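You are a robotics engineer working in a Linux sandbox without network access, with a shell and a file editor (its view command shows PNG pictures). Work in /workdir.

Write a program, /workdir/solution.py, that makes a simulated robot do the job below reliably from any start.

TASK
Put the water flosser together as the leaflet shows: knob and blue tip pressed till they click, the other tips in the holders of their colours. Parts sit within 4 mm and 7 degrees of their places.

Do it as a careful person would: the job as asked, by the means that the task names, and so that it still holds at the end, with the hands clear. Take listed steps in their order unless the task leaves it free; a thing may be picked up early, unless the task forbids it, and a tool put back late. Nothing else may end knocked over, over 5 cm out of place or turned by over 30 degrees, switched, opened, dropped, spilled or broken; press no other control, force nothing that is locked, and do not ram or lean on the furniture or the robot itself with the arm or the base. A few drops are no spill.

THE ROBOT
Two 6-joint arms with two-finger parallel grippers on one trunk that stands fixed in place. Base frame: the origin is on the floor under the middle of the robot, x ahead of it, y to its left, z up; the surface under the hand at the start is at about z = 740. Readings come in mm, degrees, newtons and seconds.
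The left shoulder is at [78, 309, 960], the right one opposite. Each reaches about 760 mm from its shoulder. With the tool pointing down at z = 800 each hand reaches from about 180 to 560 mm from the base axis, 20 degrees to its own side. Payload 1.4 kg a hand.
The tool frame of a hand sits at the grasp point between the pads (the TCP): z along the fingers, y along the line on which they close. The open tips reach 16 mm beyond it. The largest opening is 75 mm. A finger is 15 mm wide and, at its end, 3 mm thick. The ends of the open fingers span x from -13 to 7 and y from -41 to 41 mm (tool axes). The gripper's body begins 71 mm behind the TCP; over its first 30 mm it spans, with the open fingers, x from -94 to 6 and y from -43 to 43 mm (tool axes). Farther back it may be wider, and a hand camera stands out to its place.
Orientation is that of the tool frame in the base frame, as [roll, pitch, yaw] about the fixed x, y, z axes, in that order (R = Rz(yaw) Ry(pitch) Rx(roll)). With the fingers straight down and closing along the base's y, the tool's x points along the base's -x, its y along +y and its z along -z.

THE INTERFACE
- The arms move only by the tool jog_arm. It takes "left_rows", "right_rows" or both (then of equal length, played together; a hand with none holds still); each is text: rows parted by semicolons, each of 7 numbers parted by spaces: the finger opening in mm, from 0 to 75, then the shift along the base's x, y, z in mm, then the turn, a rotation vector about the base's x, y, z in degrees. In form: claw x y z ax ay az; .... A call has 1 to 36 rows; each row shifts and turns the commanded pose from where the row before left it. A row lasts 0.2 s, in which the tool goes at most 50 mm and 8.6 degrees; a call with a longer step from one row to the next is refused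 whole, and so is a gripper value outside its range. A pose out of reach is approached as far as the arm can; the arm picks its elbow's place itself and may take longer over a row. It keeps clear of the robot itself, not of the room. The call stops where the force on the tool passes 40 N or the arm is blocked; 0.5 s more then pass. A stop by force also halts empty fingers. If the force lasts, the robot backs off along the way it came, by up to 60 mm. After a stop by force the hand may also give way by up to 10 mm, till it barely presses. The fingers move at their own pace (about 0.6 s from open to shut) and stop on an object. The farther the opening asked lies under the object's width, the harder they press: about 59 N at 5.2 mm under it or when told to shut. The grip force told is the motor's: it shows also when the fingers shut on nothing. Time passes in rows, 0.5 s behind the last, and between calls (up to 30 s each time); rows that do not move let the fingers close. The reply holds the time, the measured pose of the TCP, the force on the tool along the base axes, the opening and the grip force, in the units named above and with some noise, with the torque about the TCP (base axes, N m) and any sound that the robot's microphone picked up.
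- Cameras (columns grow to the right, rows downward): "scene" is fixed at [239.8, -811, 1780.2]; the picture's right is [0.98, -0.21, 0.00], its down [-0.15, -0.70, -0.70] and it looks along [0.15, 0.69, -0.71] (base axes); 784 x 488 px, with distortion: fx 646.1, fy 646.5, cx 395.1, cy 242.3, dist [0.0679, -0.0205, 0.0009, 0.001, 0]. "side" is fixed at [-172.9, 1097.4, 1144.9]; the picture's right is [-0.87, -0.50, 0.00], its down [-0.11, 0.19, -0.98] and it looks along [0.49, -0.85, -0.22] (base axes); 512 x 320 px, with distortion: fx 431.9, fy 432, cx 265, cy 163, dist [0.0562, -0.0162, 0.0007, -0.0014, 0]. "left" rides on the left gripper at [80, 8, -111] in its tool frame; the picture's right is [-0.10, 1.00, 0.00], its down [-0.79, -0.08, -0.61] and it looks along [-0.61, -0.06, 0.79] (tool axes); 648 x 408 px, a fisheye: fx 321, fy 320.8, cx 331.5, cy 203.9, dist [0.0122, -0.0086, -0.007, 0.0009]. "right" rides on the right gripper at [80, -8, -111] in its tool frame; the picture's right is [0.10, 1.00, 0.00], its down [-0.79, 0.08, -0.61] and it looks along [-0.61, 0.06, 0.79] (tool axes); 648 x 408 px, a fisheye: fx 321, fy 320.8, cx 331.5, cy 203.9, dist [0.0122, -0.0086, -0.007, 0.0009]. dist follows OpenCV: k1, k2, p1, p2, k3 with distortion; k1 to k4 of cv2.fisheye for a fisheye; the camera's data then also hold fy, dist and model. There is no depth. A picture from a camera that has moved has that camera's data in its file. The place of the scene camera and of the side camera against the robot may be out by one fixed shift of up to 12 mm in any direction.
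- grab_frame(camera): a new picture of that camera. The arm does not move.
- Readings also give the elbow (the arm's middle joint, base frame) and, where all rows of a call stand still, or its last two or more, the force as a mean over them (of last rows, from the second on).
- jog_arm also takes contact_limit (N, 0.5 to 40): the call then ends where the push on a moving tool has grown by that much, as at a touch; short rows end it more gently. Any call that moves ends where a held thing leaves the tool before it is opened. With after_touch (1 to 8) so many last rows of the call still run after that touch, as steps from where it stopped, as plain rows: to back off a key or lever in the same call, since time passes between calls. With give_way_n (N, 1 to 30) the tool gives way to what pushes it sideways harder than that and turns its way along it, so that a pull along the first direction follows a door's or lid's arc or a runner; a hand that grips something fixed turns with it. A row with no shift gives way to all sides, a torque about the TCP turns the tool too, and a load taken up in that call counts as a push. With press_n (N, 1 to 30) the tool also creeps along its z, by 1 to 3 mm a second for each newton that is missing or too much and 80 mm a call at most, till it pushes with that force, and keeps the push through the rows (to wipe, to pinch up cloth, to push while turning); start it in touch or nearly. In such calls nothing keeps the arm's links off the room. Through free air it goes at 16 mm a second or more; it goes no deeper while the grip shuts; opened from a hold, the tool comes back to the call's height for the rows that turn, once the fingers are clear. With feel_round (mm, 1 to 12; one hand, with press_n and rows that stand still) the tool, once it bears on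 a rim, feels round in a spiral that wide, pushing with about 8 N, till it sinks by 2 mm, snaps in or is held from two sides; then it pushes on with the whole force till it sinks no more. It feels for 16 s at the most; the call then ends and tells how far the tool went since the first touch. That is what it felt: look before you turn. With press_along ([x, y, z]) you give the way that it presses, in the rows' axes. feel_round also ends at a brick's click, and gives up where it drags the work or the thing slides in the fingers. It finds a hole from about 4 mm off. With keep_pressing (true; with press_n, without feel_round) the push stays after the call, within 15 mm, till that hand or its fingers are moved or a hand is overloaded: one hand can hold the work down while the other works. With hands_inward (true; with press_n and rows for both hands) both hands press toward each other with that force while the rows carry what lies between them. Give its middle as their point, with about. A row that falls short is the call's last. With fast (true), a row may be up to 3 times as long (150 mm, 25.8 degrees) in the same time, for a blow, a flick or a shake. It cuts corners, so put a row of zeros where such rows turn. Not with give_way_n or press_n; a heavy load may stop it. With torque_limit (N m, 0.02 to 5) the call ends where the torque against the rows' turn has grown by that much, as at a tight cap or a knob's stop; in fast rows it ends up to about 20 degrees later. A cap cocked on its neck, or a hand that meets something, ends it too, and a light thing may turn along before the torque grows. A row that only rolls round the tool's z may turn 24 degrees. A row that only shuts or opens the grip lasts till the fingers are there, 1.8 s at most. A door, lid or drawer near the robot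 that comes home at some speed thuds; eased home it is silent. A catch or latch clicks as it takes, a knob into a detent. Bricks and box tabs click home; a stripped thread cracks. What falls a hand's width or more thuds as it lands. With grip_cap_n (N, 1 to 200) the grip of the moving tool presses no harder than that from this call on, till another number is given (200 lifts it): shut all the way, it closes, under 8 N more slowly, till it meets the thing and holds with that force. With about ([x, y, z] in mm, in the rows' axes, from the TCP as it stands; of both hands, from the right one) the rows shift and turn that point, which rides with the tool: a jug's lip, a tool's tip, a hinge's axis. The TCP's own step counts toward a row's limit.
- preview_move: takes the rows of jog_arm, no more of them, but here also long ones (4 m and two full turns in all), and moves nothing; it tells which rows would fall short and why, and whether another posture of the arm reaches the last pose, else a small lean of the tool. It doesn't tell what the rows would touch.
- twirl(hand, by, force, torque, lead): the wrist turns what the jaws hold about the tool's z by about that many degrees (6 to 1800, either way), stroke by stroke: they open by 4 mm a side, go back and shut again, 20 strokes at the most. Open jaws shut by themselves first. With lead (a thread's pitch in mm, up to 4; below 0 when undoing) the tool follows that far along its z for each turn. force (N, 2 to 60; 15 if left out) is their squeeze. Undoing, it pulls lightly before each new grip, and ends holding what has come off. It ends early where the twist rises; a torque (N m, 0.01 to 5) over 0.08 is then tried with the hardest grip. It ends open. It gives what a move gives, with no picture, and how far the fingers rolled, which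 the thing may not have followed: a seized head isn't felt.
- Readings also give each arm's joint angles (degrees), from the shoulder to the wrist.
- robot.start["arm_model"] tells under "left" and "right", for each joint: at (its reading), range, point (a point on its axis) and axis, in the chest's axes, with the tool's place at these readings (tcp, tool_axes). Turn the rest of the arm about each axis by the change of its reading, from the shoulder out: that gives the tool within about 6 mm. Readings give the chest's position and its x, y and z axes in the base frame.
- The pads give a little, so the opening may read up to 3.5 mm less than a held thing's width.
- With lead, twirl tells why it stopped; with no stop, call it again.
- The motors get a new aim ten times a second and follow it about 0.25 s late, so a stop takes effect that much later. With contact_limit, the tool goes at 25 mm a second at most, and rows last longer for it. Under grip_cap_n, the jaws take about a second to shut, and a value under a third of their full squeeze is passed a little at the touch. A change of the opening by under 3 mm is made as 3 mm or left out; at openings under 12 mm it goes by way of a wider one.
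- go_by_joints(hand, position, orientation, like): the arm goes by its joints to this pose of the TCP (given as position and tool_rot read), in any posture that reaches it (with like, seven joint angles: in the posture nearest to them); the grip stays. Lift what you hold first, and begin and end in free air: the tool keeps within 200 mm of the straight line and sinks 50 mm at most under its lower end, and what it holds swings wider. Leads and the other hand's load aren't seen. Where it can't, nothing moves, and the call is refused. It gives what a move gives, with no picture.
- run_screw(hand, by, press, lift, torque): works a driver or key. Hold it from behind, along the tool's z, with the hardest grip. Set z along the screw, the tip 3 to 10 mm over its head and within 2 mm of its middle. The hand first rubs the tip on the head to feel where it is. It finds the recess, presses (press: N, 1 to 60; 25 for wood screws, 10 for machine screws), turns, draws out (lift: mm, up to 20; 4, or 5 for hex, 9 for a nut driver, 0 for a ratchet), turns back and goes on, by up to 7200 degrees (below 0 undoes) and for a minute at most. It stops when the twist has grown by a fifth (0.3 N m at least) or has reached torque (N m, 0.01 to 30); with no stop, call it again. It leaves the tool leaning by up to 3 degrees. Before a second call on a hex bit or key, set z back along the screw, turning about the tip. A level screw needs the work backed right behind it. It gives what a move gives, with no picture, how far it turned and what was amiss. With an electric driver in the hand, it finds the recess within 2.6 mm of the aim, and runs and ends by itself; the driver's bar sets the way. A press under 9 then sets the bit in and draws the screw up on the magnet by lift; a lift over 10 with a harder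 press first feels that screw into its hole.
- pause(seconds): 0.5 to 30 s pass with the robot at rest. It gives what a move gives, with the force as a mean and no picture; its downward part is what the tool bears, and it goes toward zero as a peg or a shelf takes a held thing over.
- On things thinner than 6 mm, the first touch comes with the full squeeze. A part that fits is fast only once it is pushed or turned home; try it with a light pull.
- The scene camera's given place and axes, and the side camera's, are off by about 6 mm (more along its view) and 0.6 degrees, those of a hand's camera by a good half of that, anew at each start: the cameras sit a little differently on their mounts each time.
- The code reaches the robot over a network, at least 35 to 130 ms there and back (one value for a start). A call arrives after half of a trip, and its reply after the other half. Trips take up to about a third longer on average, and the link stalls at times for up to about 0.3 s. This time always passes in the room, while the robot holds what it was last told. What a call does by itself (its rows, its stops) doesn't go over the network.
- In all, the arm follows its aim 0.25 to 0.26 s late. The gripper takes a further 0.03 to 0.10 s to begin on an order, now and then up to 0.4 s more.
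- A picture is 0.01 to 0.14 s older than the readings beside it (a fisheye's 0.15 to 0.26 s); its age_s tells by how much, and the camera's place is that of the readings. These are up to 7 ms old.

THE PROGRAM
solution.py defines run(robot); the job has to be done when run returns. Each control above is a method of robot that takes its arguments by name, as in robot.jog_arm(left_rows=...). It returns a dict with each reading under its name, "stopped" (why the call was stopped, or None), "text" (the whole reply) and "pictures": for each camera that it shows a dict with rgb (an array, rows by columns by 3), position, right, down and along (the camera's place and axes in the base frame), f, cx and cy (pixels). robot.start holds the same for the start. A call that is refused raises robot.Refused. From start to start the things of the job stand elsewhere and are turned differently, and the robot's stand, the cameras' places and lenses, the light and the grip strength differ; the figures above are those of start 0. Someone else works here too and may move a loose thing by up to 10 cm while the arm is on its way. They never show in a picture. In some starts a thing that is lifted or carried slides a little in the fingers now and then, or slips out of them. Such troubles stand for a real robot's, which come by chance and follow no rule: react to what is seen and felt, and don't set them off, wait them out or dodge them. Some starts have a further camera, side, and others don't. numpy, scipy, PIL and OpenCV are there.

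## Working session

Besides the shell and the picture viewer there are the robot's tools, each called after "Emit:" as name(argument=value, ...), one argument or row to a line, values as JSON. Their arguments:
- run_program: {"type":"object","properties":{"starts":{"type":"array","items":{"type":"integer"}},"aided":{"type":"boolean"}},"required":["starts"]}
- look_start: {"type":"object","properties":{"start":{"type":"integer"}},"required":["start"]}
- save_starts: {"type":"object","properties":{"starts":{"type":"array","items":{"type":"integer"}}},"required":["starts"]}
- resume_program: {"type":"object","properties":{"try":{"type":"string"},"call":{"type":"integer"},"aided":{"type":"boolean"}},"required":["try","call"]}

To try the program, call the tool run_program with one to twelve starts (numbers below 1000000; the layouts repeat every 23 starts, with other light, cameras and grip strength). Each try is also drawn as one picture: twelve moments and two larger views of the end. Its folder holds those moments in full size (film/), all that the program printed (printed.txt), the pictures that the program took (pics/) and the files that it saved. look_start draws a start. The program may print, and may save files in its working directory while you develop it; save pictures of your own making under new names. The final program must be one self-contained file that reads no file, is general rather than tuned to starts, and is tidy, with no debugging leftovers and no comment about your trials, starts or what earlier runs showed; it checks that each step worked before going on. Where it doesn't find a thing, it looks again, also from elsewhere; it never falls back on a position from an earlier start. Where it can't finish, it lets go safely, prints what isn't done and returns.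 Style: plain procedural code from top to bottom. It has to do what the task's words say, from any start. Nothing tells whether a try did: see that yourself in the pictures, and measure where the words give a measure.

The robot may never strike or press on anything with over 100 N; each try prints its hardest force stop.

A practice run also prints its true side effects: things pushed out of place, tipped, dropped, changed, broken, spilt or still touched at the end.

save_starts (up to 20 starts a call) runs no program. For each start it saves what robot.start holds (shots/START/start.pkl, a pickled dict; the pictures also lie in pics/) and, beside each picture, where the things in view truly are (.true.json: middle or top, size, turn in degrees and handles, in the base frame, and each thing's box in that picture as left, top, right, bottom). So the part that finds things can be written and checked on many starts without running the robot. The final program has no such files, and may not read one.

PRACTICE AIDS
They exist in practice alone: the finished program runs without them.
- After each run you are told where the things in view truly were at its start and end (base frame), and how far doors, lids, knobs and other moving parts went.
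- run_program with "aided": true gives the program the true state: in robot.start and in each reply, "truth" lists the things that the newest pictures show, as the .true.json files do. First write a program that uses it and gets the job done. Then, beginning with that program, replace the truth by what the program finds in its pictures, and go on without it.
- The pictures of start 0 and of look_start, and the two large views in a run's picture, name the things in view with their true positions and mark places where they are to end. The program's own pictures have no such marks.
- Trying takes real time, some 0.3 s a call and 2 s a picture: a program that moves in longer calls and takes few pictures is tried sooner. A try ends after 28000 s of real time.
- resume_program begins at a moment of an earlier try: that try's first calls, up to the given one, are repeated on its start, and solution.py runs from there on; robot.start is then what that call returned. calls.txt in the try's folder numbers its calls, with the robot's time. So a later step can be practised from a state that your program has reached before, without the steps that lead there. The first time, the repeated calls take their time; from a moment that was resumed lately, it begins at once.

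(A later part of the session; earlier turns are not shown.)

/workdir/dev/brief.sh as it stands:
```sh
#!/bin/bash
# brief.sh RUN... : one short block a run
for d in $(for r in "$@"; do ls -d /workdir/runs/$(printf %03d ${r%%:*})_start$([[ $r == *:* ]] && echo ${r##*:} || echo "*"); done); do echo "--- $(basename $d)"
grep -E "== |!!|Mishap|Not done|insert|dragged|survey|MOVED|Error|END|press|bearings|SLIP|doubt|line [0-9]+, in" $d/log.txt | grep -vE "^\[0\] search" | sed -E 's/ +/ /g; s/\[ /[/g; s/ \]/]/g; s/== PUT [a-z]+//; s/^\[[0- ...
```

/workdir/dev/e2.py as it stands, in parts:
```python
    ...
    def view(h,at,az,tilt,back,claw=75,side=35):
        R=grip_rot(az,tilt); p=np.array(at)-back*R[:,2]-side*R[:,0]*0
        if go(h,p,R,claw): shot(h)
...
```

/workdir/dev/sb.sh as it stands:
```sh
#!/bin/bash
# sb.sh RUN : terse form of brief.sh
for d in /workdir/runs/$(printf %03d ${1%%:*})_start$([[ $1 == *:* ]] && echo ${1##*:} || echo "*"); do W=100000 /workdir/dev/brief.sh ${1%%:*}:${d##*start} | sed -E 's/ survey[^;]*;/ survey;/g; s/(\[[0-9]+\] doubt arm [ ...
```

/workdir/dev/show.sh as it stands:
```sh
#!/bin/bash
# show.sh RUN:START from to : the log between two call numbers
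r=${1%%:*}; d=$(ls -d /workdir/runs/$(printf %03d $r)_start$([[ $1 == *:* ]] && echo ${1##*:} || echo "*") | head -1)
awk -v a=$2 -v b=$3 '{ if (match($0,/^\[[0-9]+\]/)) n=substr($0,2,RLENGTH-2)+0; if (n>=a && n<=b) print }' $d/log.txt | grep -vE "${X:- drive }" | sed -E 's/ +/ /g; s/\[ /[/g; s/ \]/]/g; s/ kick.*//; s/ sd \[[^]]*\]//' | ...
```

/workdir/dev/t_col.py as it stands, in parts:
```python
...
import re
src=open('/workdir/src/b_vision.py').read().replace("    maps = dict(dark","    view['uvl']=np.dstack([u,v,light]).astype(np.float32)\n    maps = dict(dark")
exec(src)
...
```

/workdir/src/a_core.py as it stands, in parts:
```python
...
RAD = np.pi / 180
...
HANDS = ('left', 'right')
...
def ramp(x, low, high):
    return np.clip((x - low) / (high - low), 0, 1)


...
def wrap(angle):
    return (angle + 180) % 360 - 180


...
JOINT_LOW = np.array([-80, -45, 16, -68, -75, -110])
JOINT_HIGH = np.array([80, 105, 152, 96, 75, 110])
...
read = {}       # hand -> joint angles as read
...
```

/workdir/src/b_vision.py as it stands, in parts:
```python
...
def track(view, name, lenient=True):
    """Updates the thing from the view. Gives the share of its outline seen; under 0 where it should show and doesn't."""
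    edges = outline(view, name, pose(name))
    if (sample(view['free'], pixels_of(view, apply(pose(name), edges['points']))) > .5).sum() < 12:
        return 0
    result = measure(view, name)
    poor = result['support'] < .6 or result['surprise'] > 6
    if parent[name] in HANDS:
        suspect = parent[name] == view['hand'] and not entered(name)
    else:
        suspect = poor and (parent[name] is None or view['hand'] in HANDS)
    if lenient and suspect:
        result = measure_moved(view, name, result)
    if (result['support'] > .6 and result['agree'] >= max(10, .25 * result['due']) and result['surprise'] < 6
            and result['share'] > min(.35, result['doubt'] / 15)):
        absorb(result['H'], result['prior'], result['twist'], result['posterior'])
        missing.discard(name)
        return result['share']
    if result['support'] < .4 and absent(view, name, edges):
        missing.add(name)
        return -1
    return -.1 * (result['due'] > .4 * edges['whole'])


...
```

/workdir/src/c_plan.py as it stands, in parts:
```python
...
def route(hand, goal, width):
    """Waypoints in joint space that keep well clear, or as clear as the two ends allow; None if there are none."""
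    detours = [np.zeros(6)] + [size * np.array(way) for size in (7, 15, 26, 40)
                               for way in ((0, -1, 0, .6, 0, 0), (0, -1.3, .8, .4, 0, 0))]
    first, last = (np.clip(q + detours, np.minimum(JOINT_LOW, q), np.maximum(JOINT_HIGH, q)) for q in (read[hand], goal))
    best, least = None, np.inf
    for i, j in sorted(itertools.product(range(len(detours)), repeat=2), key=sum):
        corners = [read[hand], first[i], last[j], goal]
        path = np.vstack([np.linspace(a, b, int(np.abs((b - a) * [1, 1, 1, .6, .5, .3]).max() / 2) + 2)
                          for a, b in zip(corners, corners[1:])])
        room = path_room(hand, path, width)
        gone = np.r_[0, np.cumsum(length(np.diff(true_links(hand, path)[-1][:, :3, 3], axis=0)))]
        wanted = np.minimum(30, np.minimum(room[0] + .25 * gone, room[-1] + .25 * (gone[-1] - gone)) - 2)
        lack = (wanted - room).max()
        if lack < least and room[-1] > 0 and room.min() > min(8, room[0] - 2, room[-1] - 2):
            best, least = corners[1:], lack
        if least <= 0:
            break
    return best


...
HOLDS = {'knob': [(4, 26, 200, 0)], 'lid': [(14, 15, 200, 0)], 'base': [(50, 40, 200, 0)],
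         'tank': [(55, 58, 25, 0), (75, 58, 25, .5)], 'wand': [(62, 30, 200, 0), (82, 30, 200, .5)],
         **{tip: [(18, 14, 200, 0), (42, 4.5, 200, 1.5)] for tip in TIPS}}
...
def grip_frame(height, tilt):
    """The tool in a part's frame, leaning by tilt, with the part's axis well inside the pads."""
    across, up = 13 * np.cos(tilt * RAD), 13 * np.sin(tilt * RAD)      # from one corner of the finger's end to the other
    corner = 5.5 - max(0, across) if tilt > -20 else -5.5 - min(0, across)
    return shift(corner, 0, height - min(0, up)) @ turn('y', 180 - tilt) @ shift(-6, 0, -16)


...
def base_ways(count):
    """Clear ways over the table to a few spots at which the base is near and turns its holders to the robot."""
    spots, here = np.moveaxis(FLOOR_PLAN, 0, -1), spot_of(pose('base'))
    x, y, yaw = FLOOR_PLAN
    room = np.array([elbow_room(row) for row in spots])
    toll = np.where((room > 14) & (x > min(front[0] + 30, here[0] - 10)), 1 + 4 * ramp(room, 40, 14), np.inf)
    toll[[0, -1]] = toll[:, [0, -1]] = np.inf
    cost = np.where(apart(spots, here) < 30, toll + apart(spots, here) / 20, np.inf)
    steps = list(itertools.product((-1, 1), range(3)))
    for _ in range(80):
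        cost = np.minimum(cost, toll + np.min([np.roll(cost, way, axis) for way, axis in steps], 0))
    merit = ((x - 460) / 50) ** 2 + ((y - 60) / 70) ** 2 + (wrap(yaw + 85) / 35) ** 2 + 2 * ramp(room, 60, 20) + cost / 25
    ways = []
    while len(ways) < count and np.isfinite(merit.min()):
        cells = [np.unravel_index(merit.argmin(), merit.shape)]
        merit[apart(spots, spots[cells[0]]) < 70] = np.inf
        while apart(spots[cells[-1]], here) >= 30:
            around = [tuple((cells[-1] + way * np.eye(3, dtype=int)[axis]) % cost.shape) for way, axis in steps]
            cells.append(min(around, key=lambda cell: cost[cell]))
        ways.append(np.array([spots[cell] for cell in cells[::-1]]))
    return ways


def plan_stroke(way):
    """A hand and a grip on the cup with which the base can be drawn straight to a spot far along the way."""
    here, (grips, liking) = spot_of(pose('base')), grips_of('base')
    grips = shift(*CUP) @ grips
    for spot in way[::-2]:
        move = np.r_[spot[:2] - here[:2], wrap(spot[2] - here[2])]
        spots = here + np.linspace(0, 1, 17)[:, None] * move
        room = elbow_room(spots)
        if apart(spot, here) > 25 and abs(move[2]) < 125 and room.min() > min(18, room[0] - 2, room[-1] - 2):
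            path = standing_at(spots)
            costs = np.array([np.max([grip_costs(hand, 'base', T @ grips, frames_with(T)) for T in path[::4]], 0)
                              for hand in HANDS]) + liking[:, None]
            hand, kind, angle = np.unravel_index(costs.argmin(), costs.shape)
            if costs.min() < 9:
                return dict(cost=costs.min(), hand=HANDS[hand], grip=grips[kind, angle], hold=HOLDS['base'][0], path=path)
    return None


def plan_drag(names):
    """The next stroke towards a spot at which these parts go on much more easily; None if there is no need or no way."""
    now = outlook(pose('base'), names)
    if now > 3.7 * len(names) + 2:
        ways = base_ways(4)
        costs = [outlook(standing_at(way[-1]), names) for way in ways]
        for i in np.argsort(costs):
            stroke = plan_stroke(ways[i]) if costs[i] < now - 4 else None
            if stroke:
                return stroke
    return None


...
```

```bash
cd /workdir && python - <<'EOF'
def sub(p,a,b):
    s=open(p).read(); assert s.count(a)==1,(p,a); open(p,'w').write(s.replace(a,b))
sub('src/b_vision.py','''"""Updates the thing from the view. Gives the share of its outline seen; under 0 where it should show and doesn't."""''','''"""Updates the thing from the view. Gives the share of its outline seen; under 0 if it should show and doesn't."""''')
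sub('src/c_plan.py','''    first, last = (np.clip(q + detours, np.minimum(JOINT_LOW, q), np.maximum(JOINT_HIGH, q)) for q in (read[hand], goal))''','''    first, last = (np.clip(q + detours, np.minimum(JOINT_LOW, q), np.maximum(JOINT_HIGH, q))
                   for q in (read[hand], goal))''')
sub('src/c_plan.py','''13 * np.sin(tilt * RAD)      # from one corner of the finger's end to the other''','''13 * np.sin(tilt * RAD)      # between the corners of the finger's end''')
sub('src/c_plan.py','''    merit = ((x - 460) / 50) ** 2 + ((y - 60) / 70) ** 2 + (wrap(yaw + 85) / 35) ** 2 + 2 * ramp(room, 60, 20) + cost / 25''','''    merit = ((x - 460) / 50) ** 2 + ((y - 60) / 70) ** 2 + (wrap(yaw + 85) / 35) ** 2
    merit += 2 * ramp(room, 60, 20) + cost / 25''')
sub('src/c_plan.py','''                return dict(cost=costs.min(), hand=HANDS[hand], grip=grips[kind, angle], hold=HOLDS['base'][0], path=path)''','''                return dict(cost=costs.min(), hand=HANDS[hand], grip=grips[kind, angle], hold=HOLDS['base'][0],
                            path=path)''')
sub('src/c_plan.py','''"""The next stroke towards a spot at which these parts go on much more easily; None if there is no need or no way."""''','''"""The next stroke towards a spot at which these parts go on much more easily; None without need or way."""''')
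EOF
awk 'length>120' src/*.py; mkdir -p src_v6 && cp src/*.py src_v6/; dev/build.sh; df -h /workdir | tail -1
```

```text
2099 solution.py
/dev/vda        252G   19G   63G  24% /
```

Emit:
run_program(
  starts=[154,155,156,157,158,159,160,161,162,163,164,165],
)

```text
start 154: the program ran to its end; ended at 542 s after 360 calls; force stops 0; side effects: none; picture: runs/032_start154/film.png
truly, at the start (base frame, mm): flosser base middle [493.0, 4.0, 774.0], turned 95.0 degrees; flosser tank middle [347.0, -200.0, 792.0], turned 103.0 degrees; flosser tank lid middle [364.0, 123.0, 752.0], turned 23.0 degrees; flosser wand middle [637.0, 267.0, 799.0], turned -86.0 degrees; pink flosser tip middle [385.0, 305.0, 792.0], turned -112.0 degrees; yellow flosser tip middle [436.0, 430.0, 792.0], turned -112.0 degrees; green flosser tip middle [402.0, 346.0, 792.0], turned -112.0 degrees; pressure knob middle [598.0, 104.0, 748.0], turned -104.0 degrees; blue flosser tip middle [419.0, 388.0, 792.0], turned -112.0 degrees; tip block middle [412.0, 366.0, 750.0], turned -112.0 degrees
truly, at the end (base frame, mm): flosser base middle [477.0, 4.0, 774.0], turned -97.0 degrees; flosser tank middle [492.0, -51.0, 836.0], turned 122.0 degrees; flosser tank lid middle [491.0, -51.0, 894.0], turned 4.0 degrees; flosser wand middle [505.0, 53.0, 843.0], turned -119.0 degrees; pink flosser tip middle [449.0, 81.0, 831.0], turned -151.0 degrees; yellow flosser tip middle [445.0, 46.0, 831.0], turned -177.0 degrees; green flosser tip middle [438.0, 10.0, 831.0], turned -134.0 degrees; pressure knob middle [432.0, -46.0, 792.0], turned -141.0 degrees; blue flosser tip middle [504.0, 54.0, 935.0], turned -127.0 degrees; tip block middle [412.0, 368.0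, 750.0], turned -112.0 degrees
The flosser is put together.

start 155: the program ran to its end; ended at 561 s after 395 calls; force stops 0; side effects: none; picture: runs/032_start155/film.png
truly, at the start (base frame, mm): flosser base middle [591.0, 93.0, 774.0], turned -93.0 degrees; flosser tank middle [755.0, 154.0, 792.0], turned 112.0 degrees; flosser tank lid middle [518.0, -167.0, 752.0], turned -53.0 degrees; flosser wand middle [571.0, 235.0, 799.0], turned -87.0 degrees; pink flosser tip middle [471.0, 257.0, 792.0], turned -102.0 degrees; yellow flosser tip middle [500.0, 389.0, 792.0], turned -102.0 degrees; green flosser tip middle [481.0, 301.0, 792.0], turned -102.0 degrees; pressure knob middle [484.0, -3.0, 748.0], turned -74.0 degrees; blue flosser tip middle [490.0, 345.0, 792.0], turned -102.0 degrees; tip block middle [487.0, 322.0, 750.0], turned -102.0 degrees
truly, at the end (base frame, mm): flosser base middle [539.0, 88.0, 774.0], turned -49.0 degrees; flosser tank middle [588.0, 63.0, 836.0], turned 86.0 degrees; flosser tank lid middle [588.0, 62.0, 894.0], turned -30.0 degrees; flosser wand middle [521.0, 142.0, 843.0], turned -91.0 degrees; pink flosser tip middle [462.0, 119.0, 831.0], turned -122.0 degrees; yellow flosser tip middle [485.0, 92.0, 831.0], turned -128.0 degrees; green flosser tip middle [509.0, 64.0, 831.0], turned -116.0 degrees; pressure knob middle [546.0, 22.0, 792.0], turned -75.0 degrees; blue flosser tip middle [520.0, 143.0, 935.0], turned -115.0 degrees; tip block middle [489.0, 322.0, 750.0], turned -102.0 degrees
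The flosser is put together.

start 156: the program ran to its end; ended at 515 s after 367 calls; force stops 1, the hardest at 40 N; side effects: none; picture: runs/032_start156/film.png
truly, at the start (base frame, mm): flosser base middle [510.0, 74.0, 774.0], turned 178.0 degrees; flosser tank middle [626.0, -266.0, 792.0], turned 58.0 degrees; flosser tank lid middle [579.0, -99.0, 752.0], turned -85.0 degrees; flosser wand middle [664.0, 32.0, 799.0], turned -161.0 degrees; pink flosser tip middle [542.0, 251.0, 792.0], turned -78.0 degrees; yellow flosser tip middle [513.0, 383.0, 792.0], turned -78.0 degrees; green flosser tip middle [532.0, 295.0, 792.0], turned -78.0 degrees; pressure knob middle [385.0, -114.0, 748.0], turned -123.0 degrees; blue flosser tip middle [522.0, 339.0, 792.0], turned -78.0 degrees; tip block middle [529.0, 317.0, 750.0], turned -78.0 degrees
truly, at the end (base frame, mm): flosser base middle [458.0, 54.0, 774.0], turned -61.0 degrees; flosser tank middle [502.0, 19.0, 836.0], turned 93.0 degrees; flosser tank lid middle [502.0, 18.0, 894.0], turned -73.0 degrees; flosser wand middle [451.0, 110.0, 843.0], turned -160.0 degrees; pink flosser tip middle [389.0, 99.0, 831.0], turned -127.0 degrees; yellow flosser tip middle [406.0, 68.0, 831.0], turned -132.0 degrees; green flosser tip middle [423.0, 36.0, 831.0], turned -120.0 degrees; pressure knob middle [451.0, -13.0, 792.0], turned -124.0 degrees; blue flosser tip middle [450.0, 111.0, 935.0], turned -121.0 degrees; tip block middle [529.0, 316.0, 750.0], turned -78.0 degrees
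The flosser is put together.

start 157: the program ran to its end; ended at 658 s after 423 calls; force stops 0; side effects: none; picture: runs/032_start157/film.png
truly, at the start (base frame, mm): flosser base middle [616.0, 0.0, 774.0], turned 115.0 degrees; flosser tank middle [457.0, -35.0, 792.0], turned -120.0 degrees; flosser tank lid middle [383.0, 105.0, 752.0], turned -160.0 degrees; flosser wand middle [431.0, 491.0, 799.0], turned -149.0 degrees; pink flosser tip middle [417.0, 237.0, 792.0], turned -113.0 degrees; yellow flosser tip middle [469.0, 361.0, 792.0], turned -113.0 degrees; green flosser tip middle [434.0, 278.0, 792.0], turned -113.0 degrees; pressure knob middle [546.0, 253.0, 748.0], turned -121.0 degrees; blue flosser tip middle [452.0, 319.0, 792.0], turned -113.0 degrees; tip block middle [445.0, 298.0, 750.0], turned -113.0 degrees
truly, at the end (base frame, mm): flosser base middle [541.0, 105.0, 774.0], turned -57.0 degrees; flosser tank middle [587.0, 73.0, 836.0], turned -131.0 degrees; flosser tank lid middle [588.0, 73.0, 894.0], turned -132.0 degrees; flosser wand middle [530.0, 160.0, 843.0], turned 162.0 degrees; pink flosser tip middle [468.0, 145.0, 831.0], turned -123.0 degrees; yellow flosser tip middle [488.0, 115.0, 831.0], turned -140.0 degrees; green flosser tip middle [507.0, 84.0, 831.0], turned -94.0 degrees; pressure knob middle [539.0, 38.0, 792.0], turned 164.0 degrees; blue flosser tip middle [529.0, 161.0, 935.0], turned -111.0 degrees; tip block middle [445.0, 299.0, 750.0], turned -113.0 degrees
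The flosser is put together.

start 158: the program ran to its end; ended at 503 s after 382 calls; force stops 0; side effects: none; picture: runs/032_start158/film.png
truly, at the start (base frame, mm): flosser base middle [569.0, 129.0, 774.0], turned -91.0 degrees; flosser tank middle [532.0, -126.0, 792.0], turned -47.0 degrees; flosser tank lid middle [520.0, -241.0, 752.0], turned 72.0 degrees; flosser wand middle [387.0, 45.0, 799.0], turned -126.0 degrees; pink flosser tip middle [388.0, 136.0, 792.0], turned -99.0 degrees; yellow flosser tip middle [411.0, 269.0, 792.0], turned -99.0 degrees; green flosser tip middle [396.0, 180.0, 792.0], turned -99.0 degrees; pressure knob middle [385.0, -119.0, 748.0], turned -169.0 degrees; blue flosser tip middle [403.0, 224.0, 792.0], turned -99.0 degrees; tip block middle [401.0, 202.0, 750.0], turned -99.0 degrees
truly, at the end (base frame, mm): flosser base middle [569.0, 129.0, 774.0], turned -91.0 degrees; flosser tank middle [590.0, 78.0, 836.0], turned -24.0 degrees; flosser tank lid middle [591.0, 78.0, 894.0], turned 93.0 degrees; flosser wand middle [593.0, 180.0, 843.0], turned -98.0 degrees; pink flosser tip middle [532.0, 203.0, 831.0], turned -135.0 degrees; yellow flosser tip middle [531.0, 167.0, 831.0], turned -146.0 degrees; green flosser tip middle [530.0, 130.0, 831.0], turned -110.0 degrees; pressure knob middle [530.0, 75.0, 792.0], turned -140.0 degrees; blue flosser tip middle [590.0, 181.0, 935.0], turned -97.0 degrees; tip block middle [403.0, 201.0, 750.0], turned -100.0 degrees
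The flosser is put together.

start 159: the program ran to its end; ended at 602 s after 422 calls; force stops 0; side effects: none; picture: runs/032_start159/film.png
truly, at the start (base frame, mm): flosser base middle [558.0, 144.0, 774.0], turned 179.0 degrees; flosser tank middle [489.0, -23.0, 792.0], turned 178.0 degrees; flosser tank lid middle [341.0, 117.0, 752.0], turned 140.0 degrees; flosser wand middle [587.0, -60.0, 799.0], turned 131.0 degrees; pink flosser tip middle [436.0, 270.0, 792.0], turned -87.0 degrees; yellow flosser tip middle [429.0, 405.0, 792.0], turned -87.0 degrees; green flosser tip middle [433.0, 315.0, 792.0], turned -87.0 degrees; pressure knob middle [332.0, -77.0, 748.0], turned 33.0 degrees; blue flosser tip middle [431.0, 360.0, 792.0], turned -87.0 degrees; tip block middle [434.0, 337.0, 750.0], turned -87.0 degrees
truly, at the end (base frame, mm): flosser base middle [555.0, 137.0, 774.0], turned -74.0 degrees; flosser tank middle [589.0, 94.0, 836.0], turned -166.0 degrees; flosser tank lid middle [589.0, 94.0, 894.0], turned 168.0 degrees; flosser wand middle [561.0, 193.0, 843.0], turned 160.0 degrees; pink flosser tip middle [497.0, 197.0, 831.0], turned -124.0 degrees; yellow flosser tip middle [507.0, 163.0, 831.0], turned -140.0 degrees; green flosser tip middle [516.0, 128.0, 831.0], turned -113.0 degrees; pressure knob middle [533.0, 74.0, 792.0], turned 61.0 degrees; blue flosser tip middle [559.0, 194.0, 935.0], turned -92.0 degrees; tip block middle [434.0, 335.0, 750.0], turned -87.0 degrees
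The flosser is put together.

start 160: the program ran to its end; ended at 511 s after 353 calls; force stops 0; side effects: none; picture: runs/032_start160/film.png
truly, at the start (base frame, mm): flosser base middle [532.0, 123.0, 774.0], turned -166.0 degrees; flosser tank middle [592.0, -138.0, 792.0], turned -163.0 degrees; flosser tank lid middle [361.0, -59.0, 752.0], turned -110.0 degrees; flosser wand middle [428.0, 319.0, 799.0], turned -36.0 degrees; pink flosser tip middle [522.0, 286.0, 792.0], turned -104.0 degrees; yellow flosser tip middle [556.0, 417.0, 792.0], turned -104.0 degrees; green flosser tip middle [533.0, 330.0, 792.0], turned -104.0 degrees; pressure knob middle [447.0, -203.0, 748.0], turned -171.0 degrees; blue flosser tip middle [544.0, 373.0, 792.0], turned -104.0 degrees; tip block middle [541.0, 351.0, 750.0], turned -104.0 degrees
truly, at the end (base frame, mm): flosser base middle [476.0, 63.0, 774.0], turned -75.0 degrees; flosser tank middle [511.0, 18.0, 836.0], turned -45.0 degrees; flosser tank lid middle [511.0, 18.0, 894.0], turned -113.0 degrees; flosser wand middle [483.0, 119.0, 843.0], turned -55.0 degrees; pink flosser tip middle [420.0, 124.0, 831.0], turned -141.0 degrees; yellow flosser tip middle [429.0, 89.0, 831.0], turned -147.0 degrees; green flosser tip middle [437.0, 54.0, 831.0], turned -111.0 degrees; pressure knob middle [453.0, 0.0, 792.0], turned -54.0 degrees; blue flosser tip middle [482.0, 119.0, 935.0], turned -117.0 degrees; tip block middle [539.0, 350.0, 750.0], turned -104.0 degrees
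The flosser is put together.

start 161: the program ran to its end; ended at 761 s after 551 calls; force stops 0; side effects: none; picture: runs/032_start161/film.png
truly, at the start (base frame, mm): flosser base middle [337.0, 338.0, 774.0], turned 83.0 degrees; flosser tank middle [441.0, 100.0, 792.0], turned 16.0 degrees; flosser tank lid middle [470.0, -248.0, 752.0], turned -35.0 degrees; flosser wand middle [641.0, 210.0, 799.0], turned 132.0 degrees; pink flosser tip middle [465.0, 267.0, 792.0], turned -121.0 degrees; yellow flosser tip middle [535.0, 383.0, 792.0], turned -121.0 degrees; green flosser tip middle [489.0, 306.0, 792.0], turned -121.0 degrees; pressure knob middle [570.0, 151.0, 748.0], turned 141.0 degrees; blue flosser tip middle [512.0, 344.0, 792.0], turned -121.0 degrees; tip block middle [502.0, 324.0, 750.0], turned -121.0 degrees
truly, at the end (base frame, mm): flosser base middle [316.0, 138.0, 774.0], turned 87.0 degrees; flosser tank middle [297.0, 191.0, 836.0], turned 64.0 degrees; flosser tank lid middle [296.0, 191.0, 894.0], turned 41.0 degrees; flosser wand middle [291.0, 88.0, 843.0], turned 102.0 degrees; pink flosser tip middle [349.0, 66.0, 831.0], turned -154.0 degrees; yellow flosser tip middle [351.0, 102.0, 831.0], turned -177.0 degrees; green flosser tip middle [352.0, 136.0, 831.0], turned -112.0 degrees; pressure knob middle [357.0, 190.0, 792.0], turned 172.0 degrees; blue flosser tip middle [289.0, 89.0, 935.0], turned -136.0 degrees; tip block middle [502.0, 324.0, 750.0], turned -121.0 degrees
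The flosser is put together.

start 162: the program ran to its end; ended at 675 s after 431 calls; force stops 0; side effects: none; picture: runs/032_start162/film.png
truly, at the start (base frame, mm): flosser base middle [659.0, -39.0, 774.0], turned 89.0 degrees; flosser tank middle [438.0, -7.0, 792.0], turned 150.0 degrees; flosser tank lid middle [572.0, 136.0, 752.0], turned 51.0 degrees; flosser wand middle [664.0, 273.0, 799.0], turned 74.0 degrees; pink flosser tip middle [445.0, 330.0, 792.0], turned -80.0 degrees; yellow flosser tip middle [421.0, 463.0, 792.0], turned -80.0 degrees; green flosser tip middle [437.0, 375.0, 792.0], turned -80.0 degrees; pressure knob middle [600.0, 216.0, 748.0], turned 66.0 degrees; blue flosser tip middle [429.0, 419.0, 792.0], turned -80.0 degrees; tip block middle [435.0, 397.0, 750.0], turned -80.0 degrees
truly, at the end (base frame, mm): flosser base middle [469.0, -15.0, 774.0], turned -58.0 degrees; flosser tank middle [516.0, -47.0, 836.0], turned 176.0 degrees; flosser tank lid middle [516.0, -46.0, 894.0], turned 38.0 degrees; flosser wand middle [459.0, 40.0, 843.0], turned 40.0 degrees; pink flosser tip middle [397.0, 26.0, 831.0], turned -130.0 degrees; yellow flosser tip middle [417.0, -4.0, 831.0], turned -136.0 degrees; green flosser tip middle [435.0, -35.0, 831.0], turned -125.0 degrees; pressure knob middle [467.0, -82.0, 792.0], turned 61.0 degrees; blue flosser tip middle [458.0, 41.0, 935.0], turned -130.0 degrees; tip block middle [436.0, 396.0, 750.0], turned -80.0 degrees
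The flosser is put together.

start 163: the program ran to its end; ended at 561 s after 377 calls; force stops 0; side effects: none; picture: runs/032_start163/film.png
truly, at the start (base frame, mm): flosser base middle [598.0, -21.0, 774.0], turned 149.0 degrees; flosser tank middle [661.0, -194.0, 792.0], turned 68.0 degrees; flosser tank lid middle [423.0, -157.0, 752.0], turned 52.0 degrees; flosser wand middle [641.0, 350.0, 799.0], turned -122.0 degrees; pink flosser tip middle [511.0, 137.0, 792.0], turned -66.0 degrees; yellow flosser tip middle [457.0, 261.0, 792.0], turned -66.0 degrees; green flosser tip middle [493.0, 179.0, 792.0], turned -66.0 degrees; pressure knob middle [369.0, 44.0, 748.0], turned 27.0 degrees; blue flosser tip middle [475.0, 220.0, 792.0], turned -66.0 degrees; tip block middle [486.0, 200.0, 750.0], turned -66.0 degrees
truly, at the end (base frame, mm): flosser base middle [472.0, -16.0, 774.0], turned -93.0 degrees; flosser tank middle [490.0, -70.0, 836.0], turned 83.0 degrees; flosser tank lid middle [490.0, -70.0, 894.0], turned 55.0 degrees; flosser wand middle [496.0, 35.0, 843.0], turned -154.0 degrees; pink flosser tip middle [435.0, 57.0, 831.0], turned -98.0 degrees; yellow flosser tip middle [435.0, 23.0, 831.0], turned -141.0 degrees; green flosser tip middle [432.0, -13.0, 831.0], turned -129.0 degrees; pressure knob middle [431.0, -69.0, 792.0], turned 23.0 degrees; blue flosser tip middle [495.0, 36.0, 935.0], turned -118.0 degrees; tip block middle [487.0, 199.0, 750.0], turned -67.0 degrees
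The flosser is put together.

start 164: the program ran to its end; ended at 642 s after 413 calls; force stops 0; side effects: none; picture: runs/032_start164/film.png
truly, at the start (base frame, mm): flosser base middle [480.0, 22.0, 774.0], turned 111.0 degrees; flosser tank middle [689.0, -224.0, 792.0], turned 134.0 degrees; flosser tank lid middle [402.0, -201.0, 752.0], turned 77.0 degrees; flosser wand middle [545.0, 167.0, 799.0], turned 82.0 degrees; pink flosser tip middle [412.0, 192.0, 792.0], turned -113.0 degrees; yellow flosser tip middle [465.0, 316.0, 792.0], turned -113.0 degrees; green flosser tip middle [430.0, 233.0, 792.0], turned -113.0 degrees; pressure knob middle [633.0, 0.0, 748.0], turned 80.0 degrees; blue flosser tip middle [448.0, 275.0, 792.0], turned -113.0 degrees; tip block middle [440.0, 253.0, 750.0], turned -113.0 degrees
truly, at the end (base frame, mm): flosser base middle [413.0, -19.0, 774.0], turned -135.0 degrees; flosser tank middle [392.0, -72.0, 836.0], turned 162.0 degrees; flosser tank lid middle [392.0, -72.0, 894.0], turned 87.0 degrees; flosser wand middle [466.0, 3.0, 843.0], turned 61.0 degrees; pink flosser tip middle [435.0, 59.0, 831.0], turned -81.0 degrees; yellow flosser tip middle [411.0, 35.0, 831.0], turned -152.0 degrees; green flosser tip middle [385.0, 9.0, 831.0], turned -129.0 degrees; pressure knob middle [348.0, -31.0, 792.0], turned 54.0 degrees; blue flosser tip middle [464.0, 4.0, 935.0], turned -129.0 degrees; tip block middle [440.0, 255.0, 750.0], turned -114.0 degrees
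The flosser is put together.

start 165: the program ran to its end; ended at 581 s after 391 calls; force stops 0; side effects: none; picture: runs/032_start165/film.png
truly, at the start (base frame, mm): flosser base middle [626.0, 20.0, 774.0], turned 93.0 degrees; flosser tank middle [374.0, -171.0, 792.0], turned -120.0 degrees; flosser tank lid middle [625.0, -365.0, 752.0], turned 60.0 degrees; flosser wand middle [442.0, 50.0, 799.0], turned 15.0 degrees; pink flosser tip middle [402.0, 120.0, 792.0], turned -113.0 degrees; yellow flosser tip middle [454.0, 244.0, 792.0], turned -113.0 degrees; green flosser tip middle [419.0, 161.0, 792.0], turned -113.0 degrees; pressure knob middle [484.0, -197.0, 748.0], turned -121.0 degrees; blue flosser tip middle [436.0, 203.0, 792.0], turned -113.0 degrees; tip block middle [429.0, 181.0, 750.0], turned -113.0 degrees
truly, at the end (base frame, mm): flosser base middle [512.0, -55.0, 774.0], turned -66.0 degrees; flosser tank middle [554.0, -93.0, 836.0], turned -127.0 degrees; flosser tank lid middle [555.0, -94.0, 894.0], turned 96.0 degrees; flosser wand middle [510.0, 1.0, 843.0], turned 2.0 degrees; pink flosser tip middle [447.0, -4.0, 831.0], turned -139.0 degrees; yellow flosser tip middle [462.0, -37.0, 831.0], turned -138.0 degrees; green flosser tip middle [476.0, -70.0, 831.0], turned -126.0 degrees; pressure knob middle [500.0, -121.0, 792.0], turned -105.0 degrees; blue flosser tip middle [509.0, 3.0, 935.0], turned -132.0 degrees; tip block middle [429.0, 180.0, 750.0], turned -112.0 degrees
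The flosser is put together.
```

```bash
cd /workdir; W=900 dev/sb.sh 32
```

```text
--- 032_start154
[8] ROUND+ [8] base R50/20: 1 [26] dragged [479 -16 -8]; [26] base L50/20: 1 [45] dragged [482 16 -97]; [45] knob L 4/30: 5 ins <snap> pr4 OK; [83] tank R55/20: 1 ins OK; [121] lid R14/30: 2 ins OK; [158] wand L62/30: 1 ins OK; [197] blue L42/30: 4 ins <snap> pr4 OK; [238] green L42/20: 3 ins OK; [275] yellow L18/50: 4 ins OK; [323] pink L42/40: 5 ins OK; [359] ROUND[] [360] END real 721 s 

--- 032_start155
doubt [8] ROUND+ [8] base L50/30: 1 [26] dragged [547 102 -49]; [26] knob R 4/30: 6 ins <snap> pr5 OK; [71] tank L75/60: 3 ins pr2 OK; [117] lid L14/50: 3 ins OK; [172] wand L62/20: 1 ins OK; [217] blue L42/30: 4 ins <snap> pr7 OK; [262] green L42/30: 3 ins OK; [303] yellow L42/40: 3 ins OK; [341] pink L42/40: 3 ins OK; [394] ROUND[] [395] END real 714 s 

--- 032_start156
[8] ROUND+ [8] base L50/30: 2 [28] dragged [455 56 -60]; [28] knob R 4/30: 3 ins <snap> pr5 OK; [74] tank R55/30: 1 ins OK; [115] lid R14/30: 2 ins OK; [150] wand L62/50: 2 ins OK; [187] blue L42/30: 3 ins pr1 [227] !! jog_arm stopped in row 3 (left hand): the force on the tool passed its limit at 40 N (the readings are from after the stop) ['heard: snap'] pr6 OK; [233] bearings [-0 0 -0 0 0 -0] [233] green L42/30: 3 ins OK; [264] yellow L42/40: 3 ins OK; [308] pink L42/40: 3 ins OK; [366] ROUND[] [367] END real 690 s 

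--- 032_start157
[8] ROUND+ [8] base R50/50: 4 [26] dragged [594 62 31]; [26] base L50/20: 1 [50] dragged [558 79 -58]; [50] base L50/20: 1 [67] dragged [536 83 -56]; [67] knob L 4/20: 5 ins <snap> pr6 OK; [117] tank L55/30: 1 ins OK; [154] lid L14/40: 3 ins OK; [197] wand L62/20: 1 ins OK; [234] blue L42/30: 4 ins <snap> pr4 OK; [293] green L42/20: 3 ins OK; [331] yellow L42/30: 4 ins OK; [371] pink L42/40: 3 ins OK; [422] ROUND[] [423] END real 837 s 

--- 032_start158
doubt [8] ROUND+ [8] knob L 4/20: 4 ins <snap> pr6 OK; [53] tank L55/40: 1 [81] SLIP tank left [-2 1 -1] agree 159 194 ins OK; [103] lid R14/50: 3 ins pr1 OK; [147] wand L62/30: 1 ins OK; [192] blue L42/30: 5 ins <snap> pr7 OK; [242] green L42/30: 3 ins OK; [296] yellow L42/40: 4 ins OK; [337] pink L42/40: 5 ins OK; [381] ROUND[] [382] END real 665 s 

--- 032_start159
[8] ROUND+ [8] base L50/30: 2 [30] dragged [558 139 -74]; [30] knob L 4/20: 4 ins <snap> pr4 OK; [66] tank L55/30: 1 ins OK; [110] lid L14/30: 3 ins OK; [167] wand L62/40: 1 ins pr2 OK; [236] blue L42/30: 4 ins <snap> pr6 OK; [286] green L42/20: 3 ins OK; [325] yellow L42/40: 4 ins OK; [364] pink L42/40: 4 ins OK; [421] ROUND[] [422] END real 763 s 

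--- 032_start160
doubt [8] ROUND+ [8] knob L 4/40: 4 ins <snap> pr5 OK; [58] tank R55/30: 1 ins OK; [100] base L50/20: 1 [119] dragged [475 62 -75]; [119] lid R14/30: 2 ins OK; [168] wand L62/20: 1 [184] SLIP wand left [-0 0 -2] agree 75 85 ins OK; [206] blue L42/30: 3 ins <snap> pr5 OK; [246] green L42/20: 3 ins OK; [281] yellow L42/40: 4 ins OK; [313] pink L42/40: 4 ins OK; [352] ROUND[] [353] END real 665 s 

--- 032_start161
[8] ROUND+ [8] knob L 4/30: 4 ins <snap> pr5 OK; [54] tank L55/20: 1 ins OK; [85] base L50/20: 1 [102] dragged [323 146 86]; [102] lid R14/30: 3 ins* ins pr3 OK; [330] wand L62/30: 1 ins OK; [381] blue L42/30: 4 ins <snap> pr5 OK; [430] green L42/20: 3 ins OK; [469] yellow L42/10: 4 ins OK; [502] pink L42/ 0: 4 ins OK; [550] ROUND[] [551] END real 929 s 

--- 032_start162
[8] ROUND+ [8] base R50/60: 8 [26] dragged [626 -83 170]; [26] base R50/50: 3 [44] dragged [581 -84 -114]; [44] base R50/40: 1 [61] dragged [564 -31 -92]; [61] knob L 4/30: 7 ins <snap> pr6 OK; [110] tank R55/30: 1 ins OK; [156] base R50/40: 1 [173] dragged [473 -24 -57]; [173] lid L14/40: 3 ins OK; [218] wand L62/40: 1 ins OK; [256] blue L42/30: 4 ins <snap> pr5 OK; [296] green L42/30: 3 ins OK; [343] yellow L42/40: 3 ins OK; [382] pink L42/40: 3 ins OK; [430] ROUND[] [431] END real 892 s 

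--- 032_start163
[8] ROUND+ [8] base R50/50: 3 [28] dragged [583 -42 -131]; [28] base R50/40: 1 [45] dragged [484 -19 -93]; [45] knob R 4/30: 4 ins <snap> pr5 OK; [93] tank R55/40: 1 ins pr2 OK; [136] lid R14/30: 2 ins OK; [178] wand L62/30: 1 ins OK; [224] blue L42/30: 5 ins <snap> pr6 OK; [258] green L42/20: 3 ins OK; [298] yellow L42/40: 4 ins OK; [327] pink L18/50: 4 ins OK; [376] ROUND[] [377] END real 761 s 

--- 032_start164
[8] ROUND+ [25] survey; [38] base R50/20: 1 [57] dragged [399 -19 -135]; [57] knob L 4/50: 5 ins <snap> pr5 OK; [99] tank R55/40: 1 ins pr2 OK; [147] lid R14/20: 2 ins OK; [194] wand L62/30: 1 ins OK; [241] blue L42/30: 4 ins <snap> pr5 OK; [286] green L42/30: 3 ins OK; [324] yellow L42/40: 4 ins OK; [370] pink L42/10: 5 ins OK; [412] ROUND[] [413] END real 811 s 

--- 032_start165
doubt [8] ROUND+ [8] base R50/40: 4 [38] dragged [565 -43 0]; [38] base L50/30: 1 [57] dragged [509 -55 -65]; [57] knob R 4/20: 4 Mishap: the knob was not where it had been doubt [70] search knob True (([488, -296, 739]), 0) MOVED 99 [70] survey; [70] knob R 4/20: 4 ins <snap> pr5 OK; [113] tank R55/30: 1 ins OK; [152] lid R14/30: 2 ins OK; [192] wand L62/30: 1 [206] SLIP wand left [-1 2 -34] agree 80 121 ins OK; [225] blue L42/30: 5 ins <snap> pr5 OK; [270] green L42/30: 3 ins OK; [312] yellow L42/40: 3 ins OK; [349] pink L42/40: 3 ins OK; [390] ROUND[] [391] END real 767 s 
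```

```bash
cd /workdir && W=150 dev/show.sh 32:161 116 330 | grep -vE " home | look scene" | head -90; W=200 dev/show.sh 32:156 215 233
```

```text
[116] claw (0, 200) 14.7 59.3
[117] look right | at [169.6 -439.5 -143.3] lean 1.3 | in tool [8.1 -0.2 30.5] axis [-28.5 -0.5 -49.7]
[119] look right | at [171.3 -439.3 -102.8] lean 1.3 | in tool [8.5 -0.1 30.3] axis [-28.8 -0.3 -49.5]
[119] == PUT lid
[121] look right | at [10.7 -0.3 72.4] lean 0.1 | in tool [8.6 -0.1 30.3] axis [-29.1 -0.3 -49.4]
[124] look right | at [-0.1 0.2 27.9] lean 2.1 | in tool [8.6 -0. 30.2] axis [-29.1 -0.4 -49.3]
[127] look right | at [-0.2 -0.6 18.8] lean 1.6 | in tool [9.3 -0.1 29.1] axis [-29.1 -0.3 -49.3]
[140] look right | at [1.7 0.4 14.2] lean 1.8 | in tool [9.4 -0.1 29.] axis [-29.2 -0.3 -49.3]
[153] look right | at [-0.2 1. 14.6] lean 1.6 | in tool [9.4 -0.1 28.9] axis [-29.2 -0.2 -49.3]
[156] look right | at [0.5 0.6 14.5] lean 1.7 | in tool [9.4 -0. 28.9] axis [-29.3 -0.2 -49.3]
[156] insert, gap 6.5
[158] look right | at [0.1 4.9 9.2] lean 1.9 | in tool [9.4 -0. 28.9] axis [-29.3 -0.2 -49.3]
[159] press calls 1 at [0.6 1. 9.4] F [-3.4, -5.0, 3.3] [0.16, 0.03, 0.03]
[160] look right | at [-2.5 -1.5 9.9] lean 3.3 | in tool [9.4 -0. 28.9] axis [-29.3 -0.2 -49.2]
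[165] look right | at [0. 3.2 11.1] lean 1.7 | in tool [8.5 0.1 30.3] axis [-29.7 -0. -49.]
[168] look right | at [1.1 -0.3 12.3] lean 2.6 | in tool [8.6 0.1 30.1] axis [-29.8 0. -49.]
[181] look right | at [0.7 0.2 10.6] lean 2.6 | in tool [8.6 0.1 30.2] axis [-29.8 0.1 -49.]
[181] insert, gap 2.6
[183] look right | at [1.8 5.4 8.9] lean 1.2 | in tool [8.6 0.1 30.3] axis [-29.8 0.1 -49.]
[184] press calls 1 at [1.4 -0.3 9.3] F [-3.6, -7.3, 2.3] [0.26, -0.04, 0.01]
[185] look right | at [-1.7 -2.2 10.6] lean 1.5 | in tool [8.5 0.1 30.3] axis [-29.8 0.1 -49.]
[190] look right | at [2. 3.8 12.9] lean 1.8 | in tool [8.6 0.1 30.2] axis [-29.4 0. -49.2]
[195] look right | at [1.2 -1.1 12.2] lean 3.4 | in tool [8.7 0.1 30.1] axis [-29.4 0.1 -49.2]
[199] look right | at [-1.2 -0.4 11.6] lean 3.5 | in tool [8.6 0.1 30.2] axis [-29.4 0.1 -49.2]
[210] look right | at [1. -0.8 12.8] lean 3.0 | in tool [8.6 0.1 30.2] axis [-29.4 0.1 -49.2]
[210] insert, gap 4.8
[212] look right | at [2.1 3.7 9.6] lean 2.0 | in tool [8.6 0.1 30.2] axis [-29.4 0.1 -49.2]
[213] press calls 1 at [2. -1.2 10.2] F [-3.5, -7.0, 3.2] [0.21, -0.11, -0.04]
[214] look right | at [-1.8 -4.3 11.4] lean 1.3 | in tool [8.6 0.1 30.2] axis [-29.4 0.1 -49.2]
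[219] look right | at [1. 6.7 16.] lean 2.0 | in tool [7.3 0.1 32.4] axis [-29.1 0. -49.3]
[232] look right | at [1.9 0.9 9.] lean 2.6 | in tool [7.4 0.2 32.2] axis [-29.2 0.1 -49.3]
[244] look right | at [0.6 2.4 11.6] lean 1.5 | in tool [7.4 0.2 32.1] axis [-29.3 0.1 -49.3]
[246] look right | at [1.3 1.9 11.5] lean 1.8 | in tool [7.5 0.2 32.] axis [-29.3 0.1 -49.2]
[246] insert, gap 3.5
[248] look right | at [1.4 5.4 8.2] lean 1.4 | in tool [7.5 0.2 32.] axis [-29.3 0.1 -49.2]
[249] press calls 1 at [2. 1.5 8.4] F [-4.8, -8.8, 1.6] [0.22, -0.02, 0.02]
[250] look right | at [0.4 1.2 8.9] lean 1.1 | in tool [7.5 0.2 32.] axis [-29.3 0.1 -49.2]
[255] look right | at [-1.3 4.5 12.9] lean 0.5 | in tool [8.1 0.1 30.9] axis [-28.7 0.1 -49.6]
[266] look right | at [-0.5 1.2 15.] lean 1.4 | in tool [8.2 0.1 30.8] axis [-28.9 0.1 -49.4]
[266] insert, gap 7.0
[268] look right | at [0.2 3.8 9.1] lean 1.6 | in tool [8.2 0.1 30.7] axis [-29. 0.1 -49.4]
[269] press calls 1 at [-0.5 1.1 9.5] F [-3.2, -5.7, 2.8] [0.18, -0.14, -0.01]
[270] look right | at [-2.1 -0.1 10.] lean 1.6 | in tool [8.2 0.1 30.7] axis [-29. 0.1 -49.4]
[275] look right | at [2.9 2.8 14.5] lean 0.7 | in tool [8.2 0.1 30.6] axis [-28.9 -0.1 -49.5]
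[278] look right | at [2.7 -0.5 15.1] lean 1.5 | in tool [8.2 0.1 30.6] axis [-28.9 0. -49.5]
[288] look right | at [1.6 -0.2 15.5] lean 1.5 | in tool [8.2 0.1 30.6] axis [-29. 0.1 -49.4]
[288] insert, gap 7.5
[290] look right | at [2. 0.4 9.7] lean 1.9 | in tool [8.2 0.1 30.6] axis [-28.9 0.1 -49.5]
[291] press calls 1 at [1.6 -0.3 10.] F [-4.2, -6.6, 1.3] [0.14, -0.12, -0.04]
[292] look right | at [0.1 -1.4 10.2] lean 1.3 | in tool [8.2 0.1 30.6] axis [-28.9 0.1 -49.5]
[297] look right | at [-1.9 -1.9 16.5] lean 0.4 | in tool [8.9 -0.1 29.4] axis [-28.4 -0.2 -49.8]
[310] look right | at [1.3 -2.5 17.8] lean 0.5 | in tool [8.9 -0. 29.4] axis [-28.5 -0.1 -49.7]
[317] look right | at [-2.4 -2.5 12.8] lean 1.7 | in tool [8.9 -0. 29.4] axis [-28.5 -0. -49.7]
[320] look right | at [-0.8 -2.8 12.9] lean 1.4 | in tool [8.8 0. 29.5] axis [-28.5 0. -49.7]
[320] insert, gap 4.9
[322] look right | at [-1. -2.6 3.8] lean 2.0 | in tool [8.8 0. 29.5] axis [-28.4 -0. -49.8]
[325] press calls 3 at [0.6 -2.9 1.8] F [-4.0, -7.5, 7.6] [0.12, -0.19, -0.04]
[327] claw (30.7,) 30.7 0.1
[329] look right | at [-1. 0. -0.4] lean 0.5
[330] search yellow True (array([547.5, 393.1, 746.3]), 2) 
[330] == STEP lid True
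[330] == TAKE wand L62/30: 1.2 
[215] look left | at [0.1 -1.9 22.9] lean 1.3 | in tool [22.2 -0. 55.4] axis [-27.8 -0.3 -50.1]
[216] home [0.6 1.6 -2.9] calls 1 res [-0. -0.3 2.8]
[217] look left | at [0.8 -0.8 22.9] lean 1.4 | in tool [22.2 -0. 55.5] axis [-27.7 -0.3 -50.1]
[217] insert, gap 8.9
[219] nudged wand left [-1.6 -0. 0.4] agree 48 60
[219] look left | at [0.5 -0.1 10.6] lean 3.4 | in tool [22.1 -0. 55.5] axis [-27.7 -0.3 -50.2]
[220] press calls 1 at [-5.5 2.8 9.1] F [-4.3, 1.2, 2.6] [-0.04, -0.13, 0.03]
[221] look left | at [0.2 0.1 9.] lean 0.6 | in tool [22.1 -0. 55.5] axis [-27.6 -0.2 -50.2]
[227] !! jog_arm stopped in row 3 (left hand): the force on the tool passed its limit at 40 N (the readings are from after the stop); the commanded pose is now the measured one ['heard: snap']
[227] press calls 6 at [3.9 -2.3 2.] F [0.7, 0.6, 2.1] [0.01, 0.02, 0.01]
[229] claw (19.9,) 19.9 0.0
[231] look left | at [0.3 -0.3 0.] lean 0.6
[232] look scene | at [0. -0.2 -0.1] lean 0.8
[232] == STEP blue True
[233] bearings [-0.1 0.1 -0. 0.1 0.1 -0.]
[233] == TAKE green L42/30: 3.5 
```

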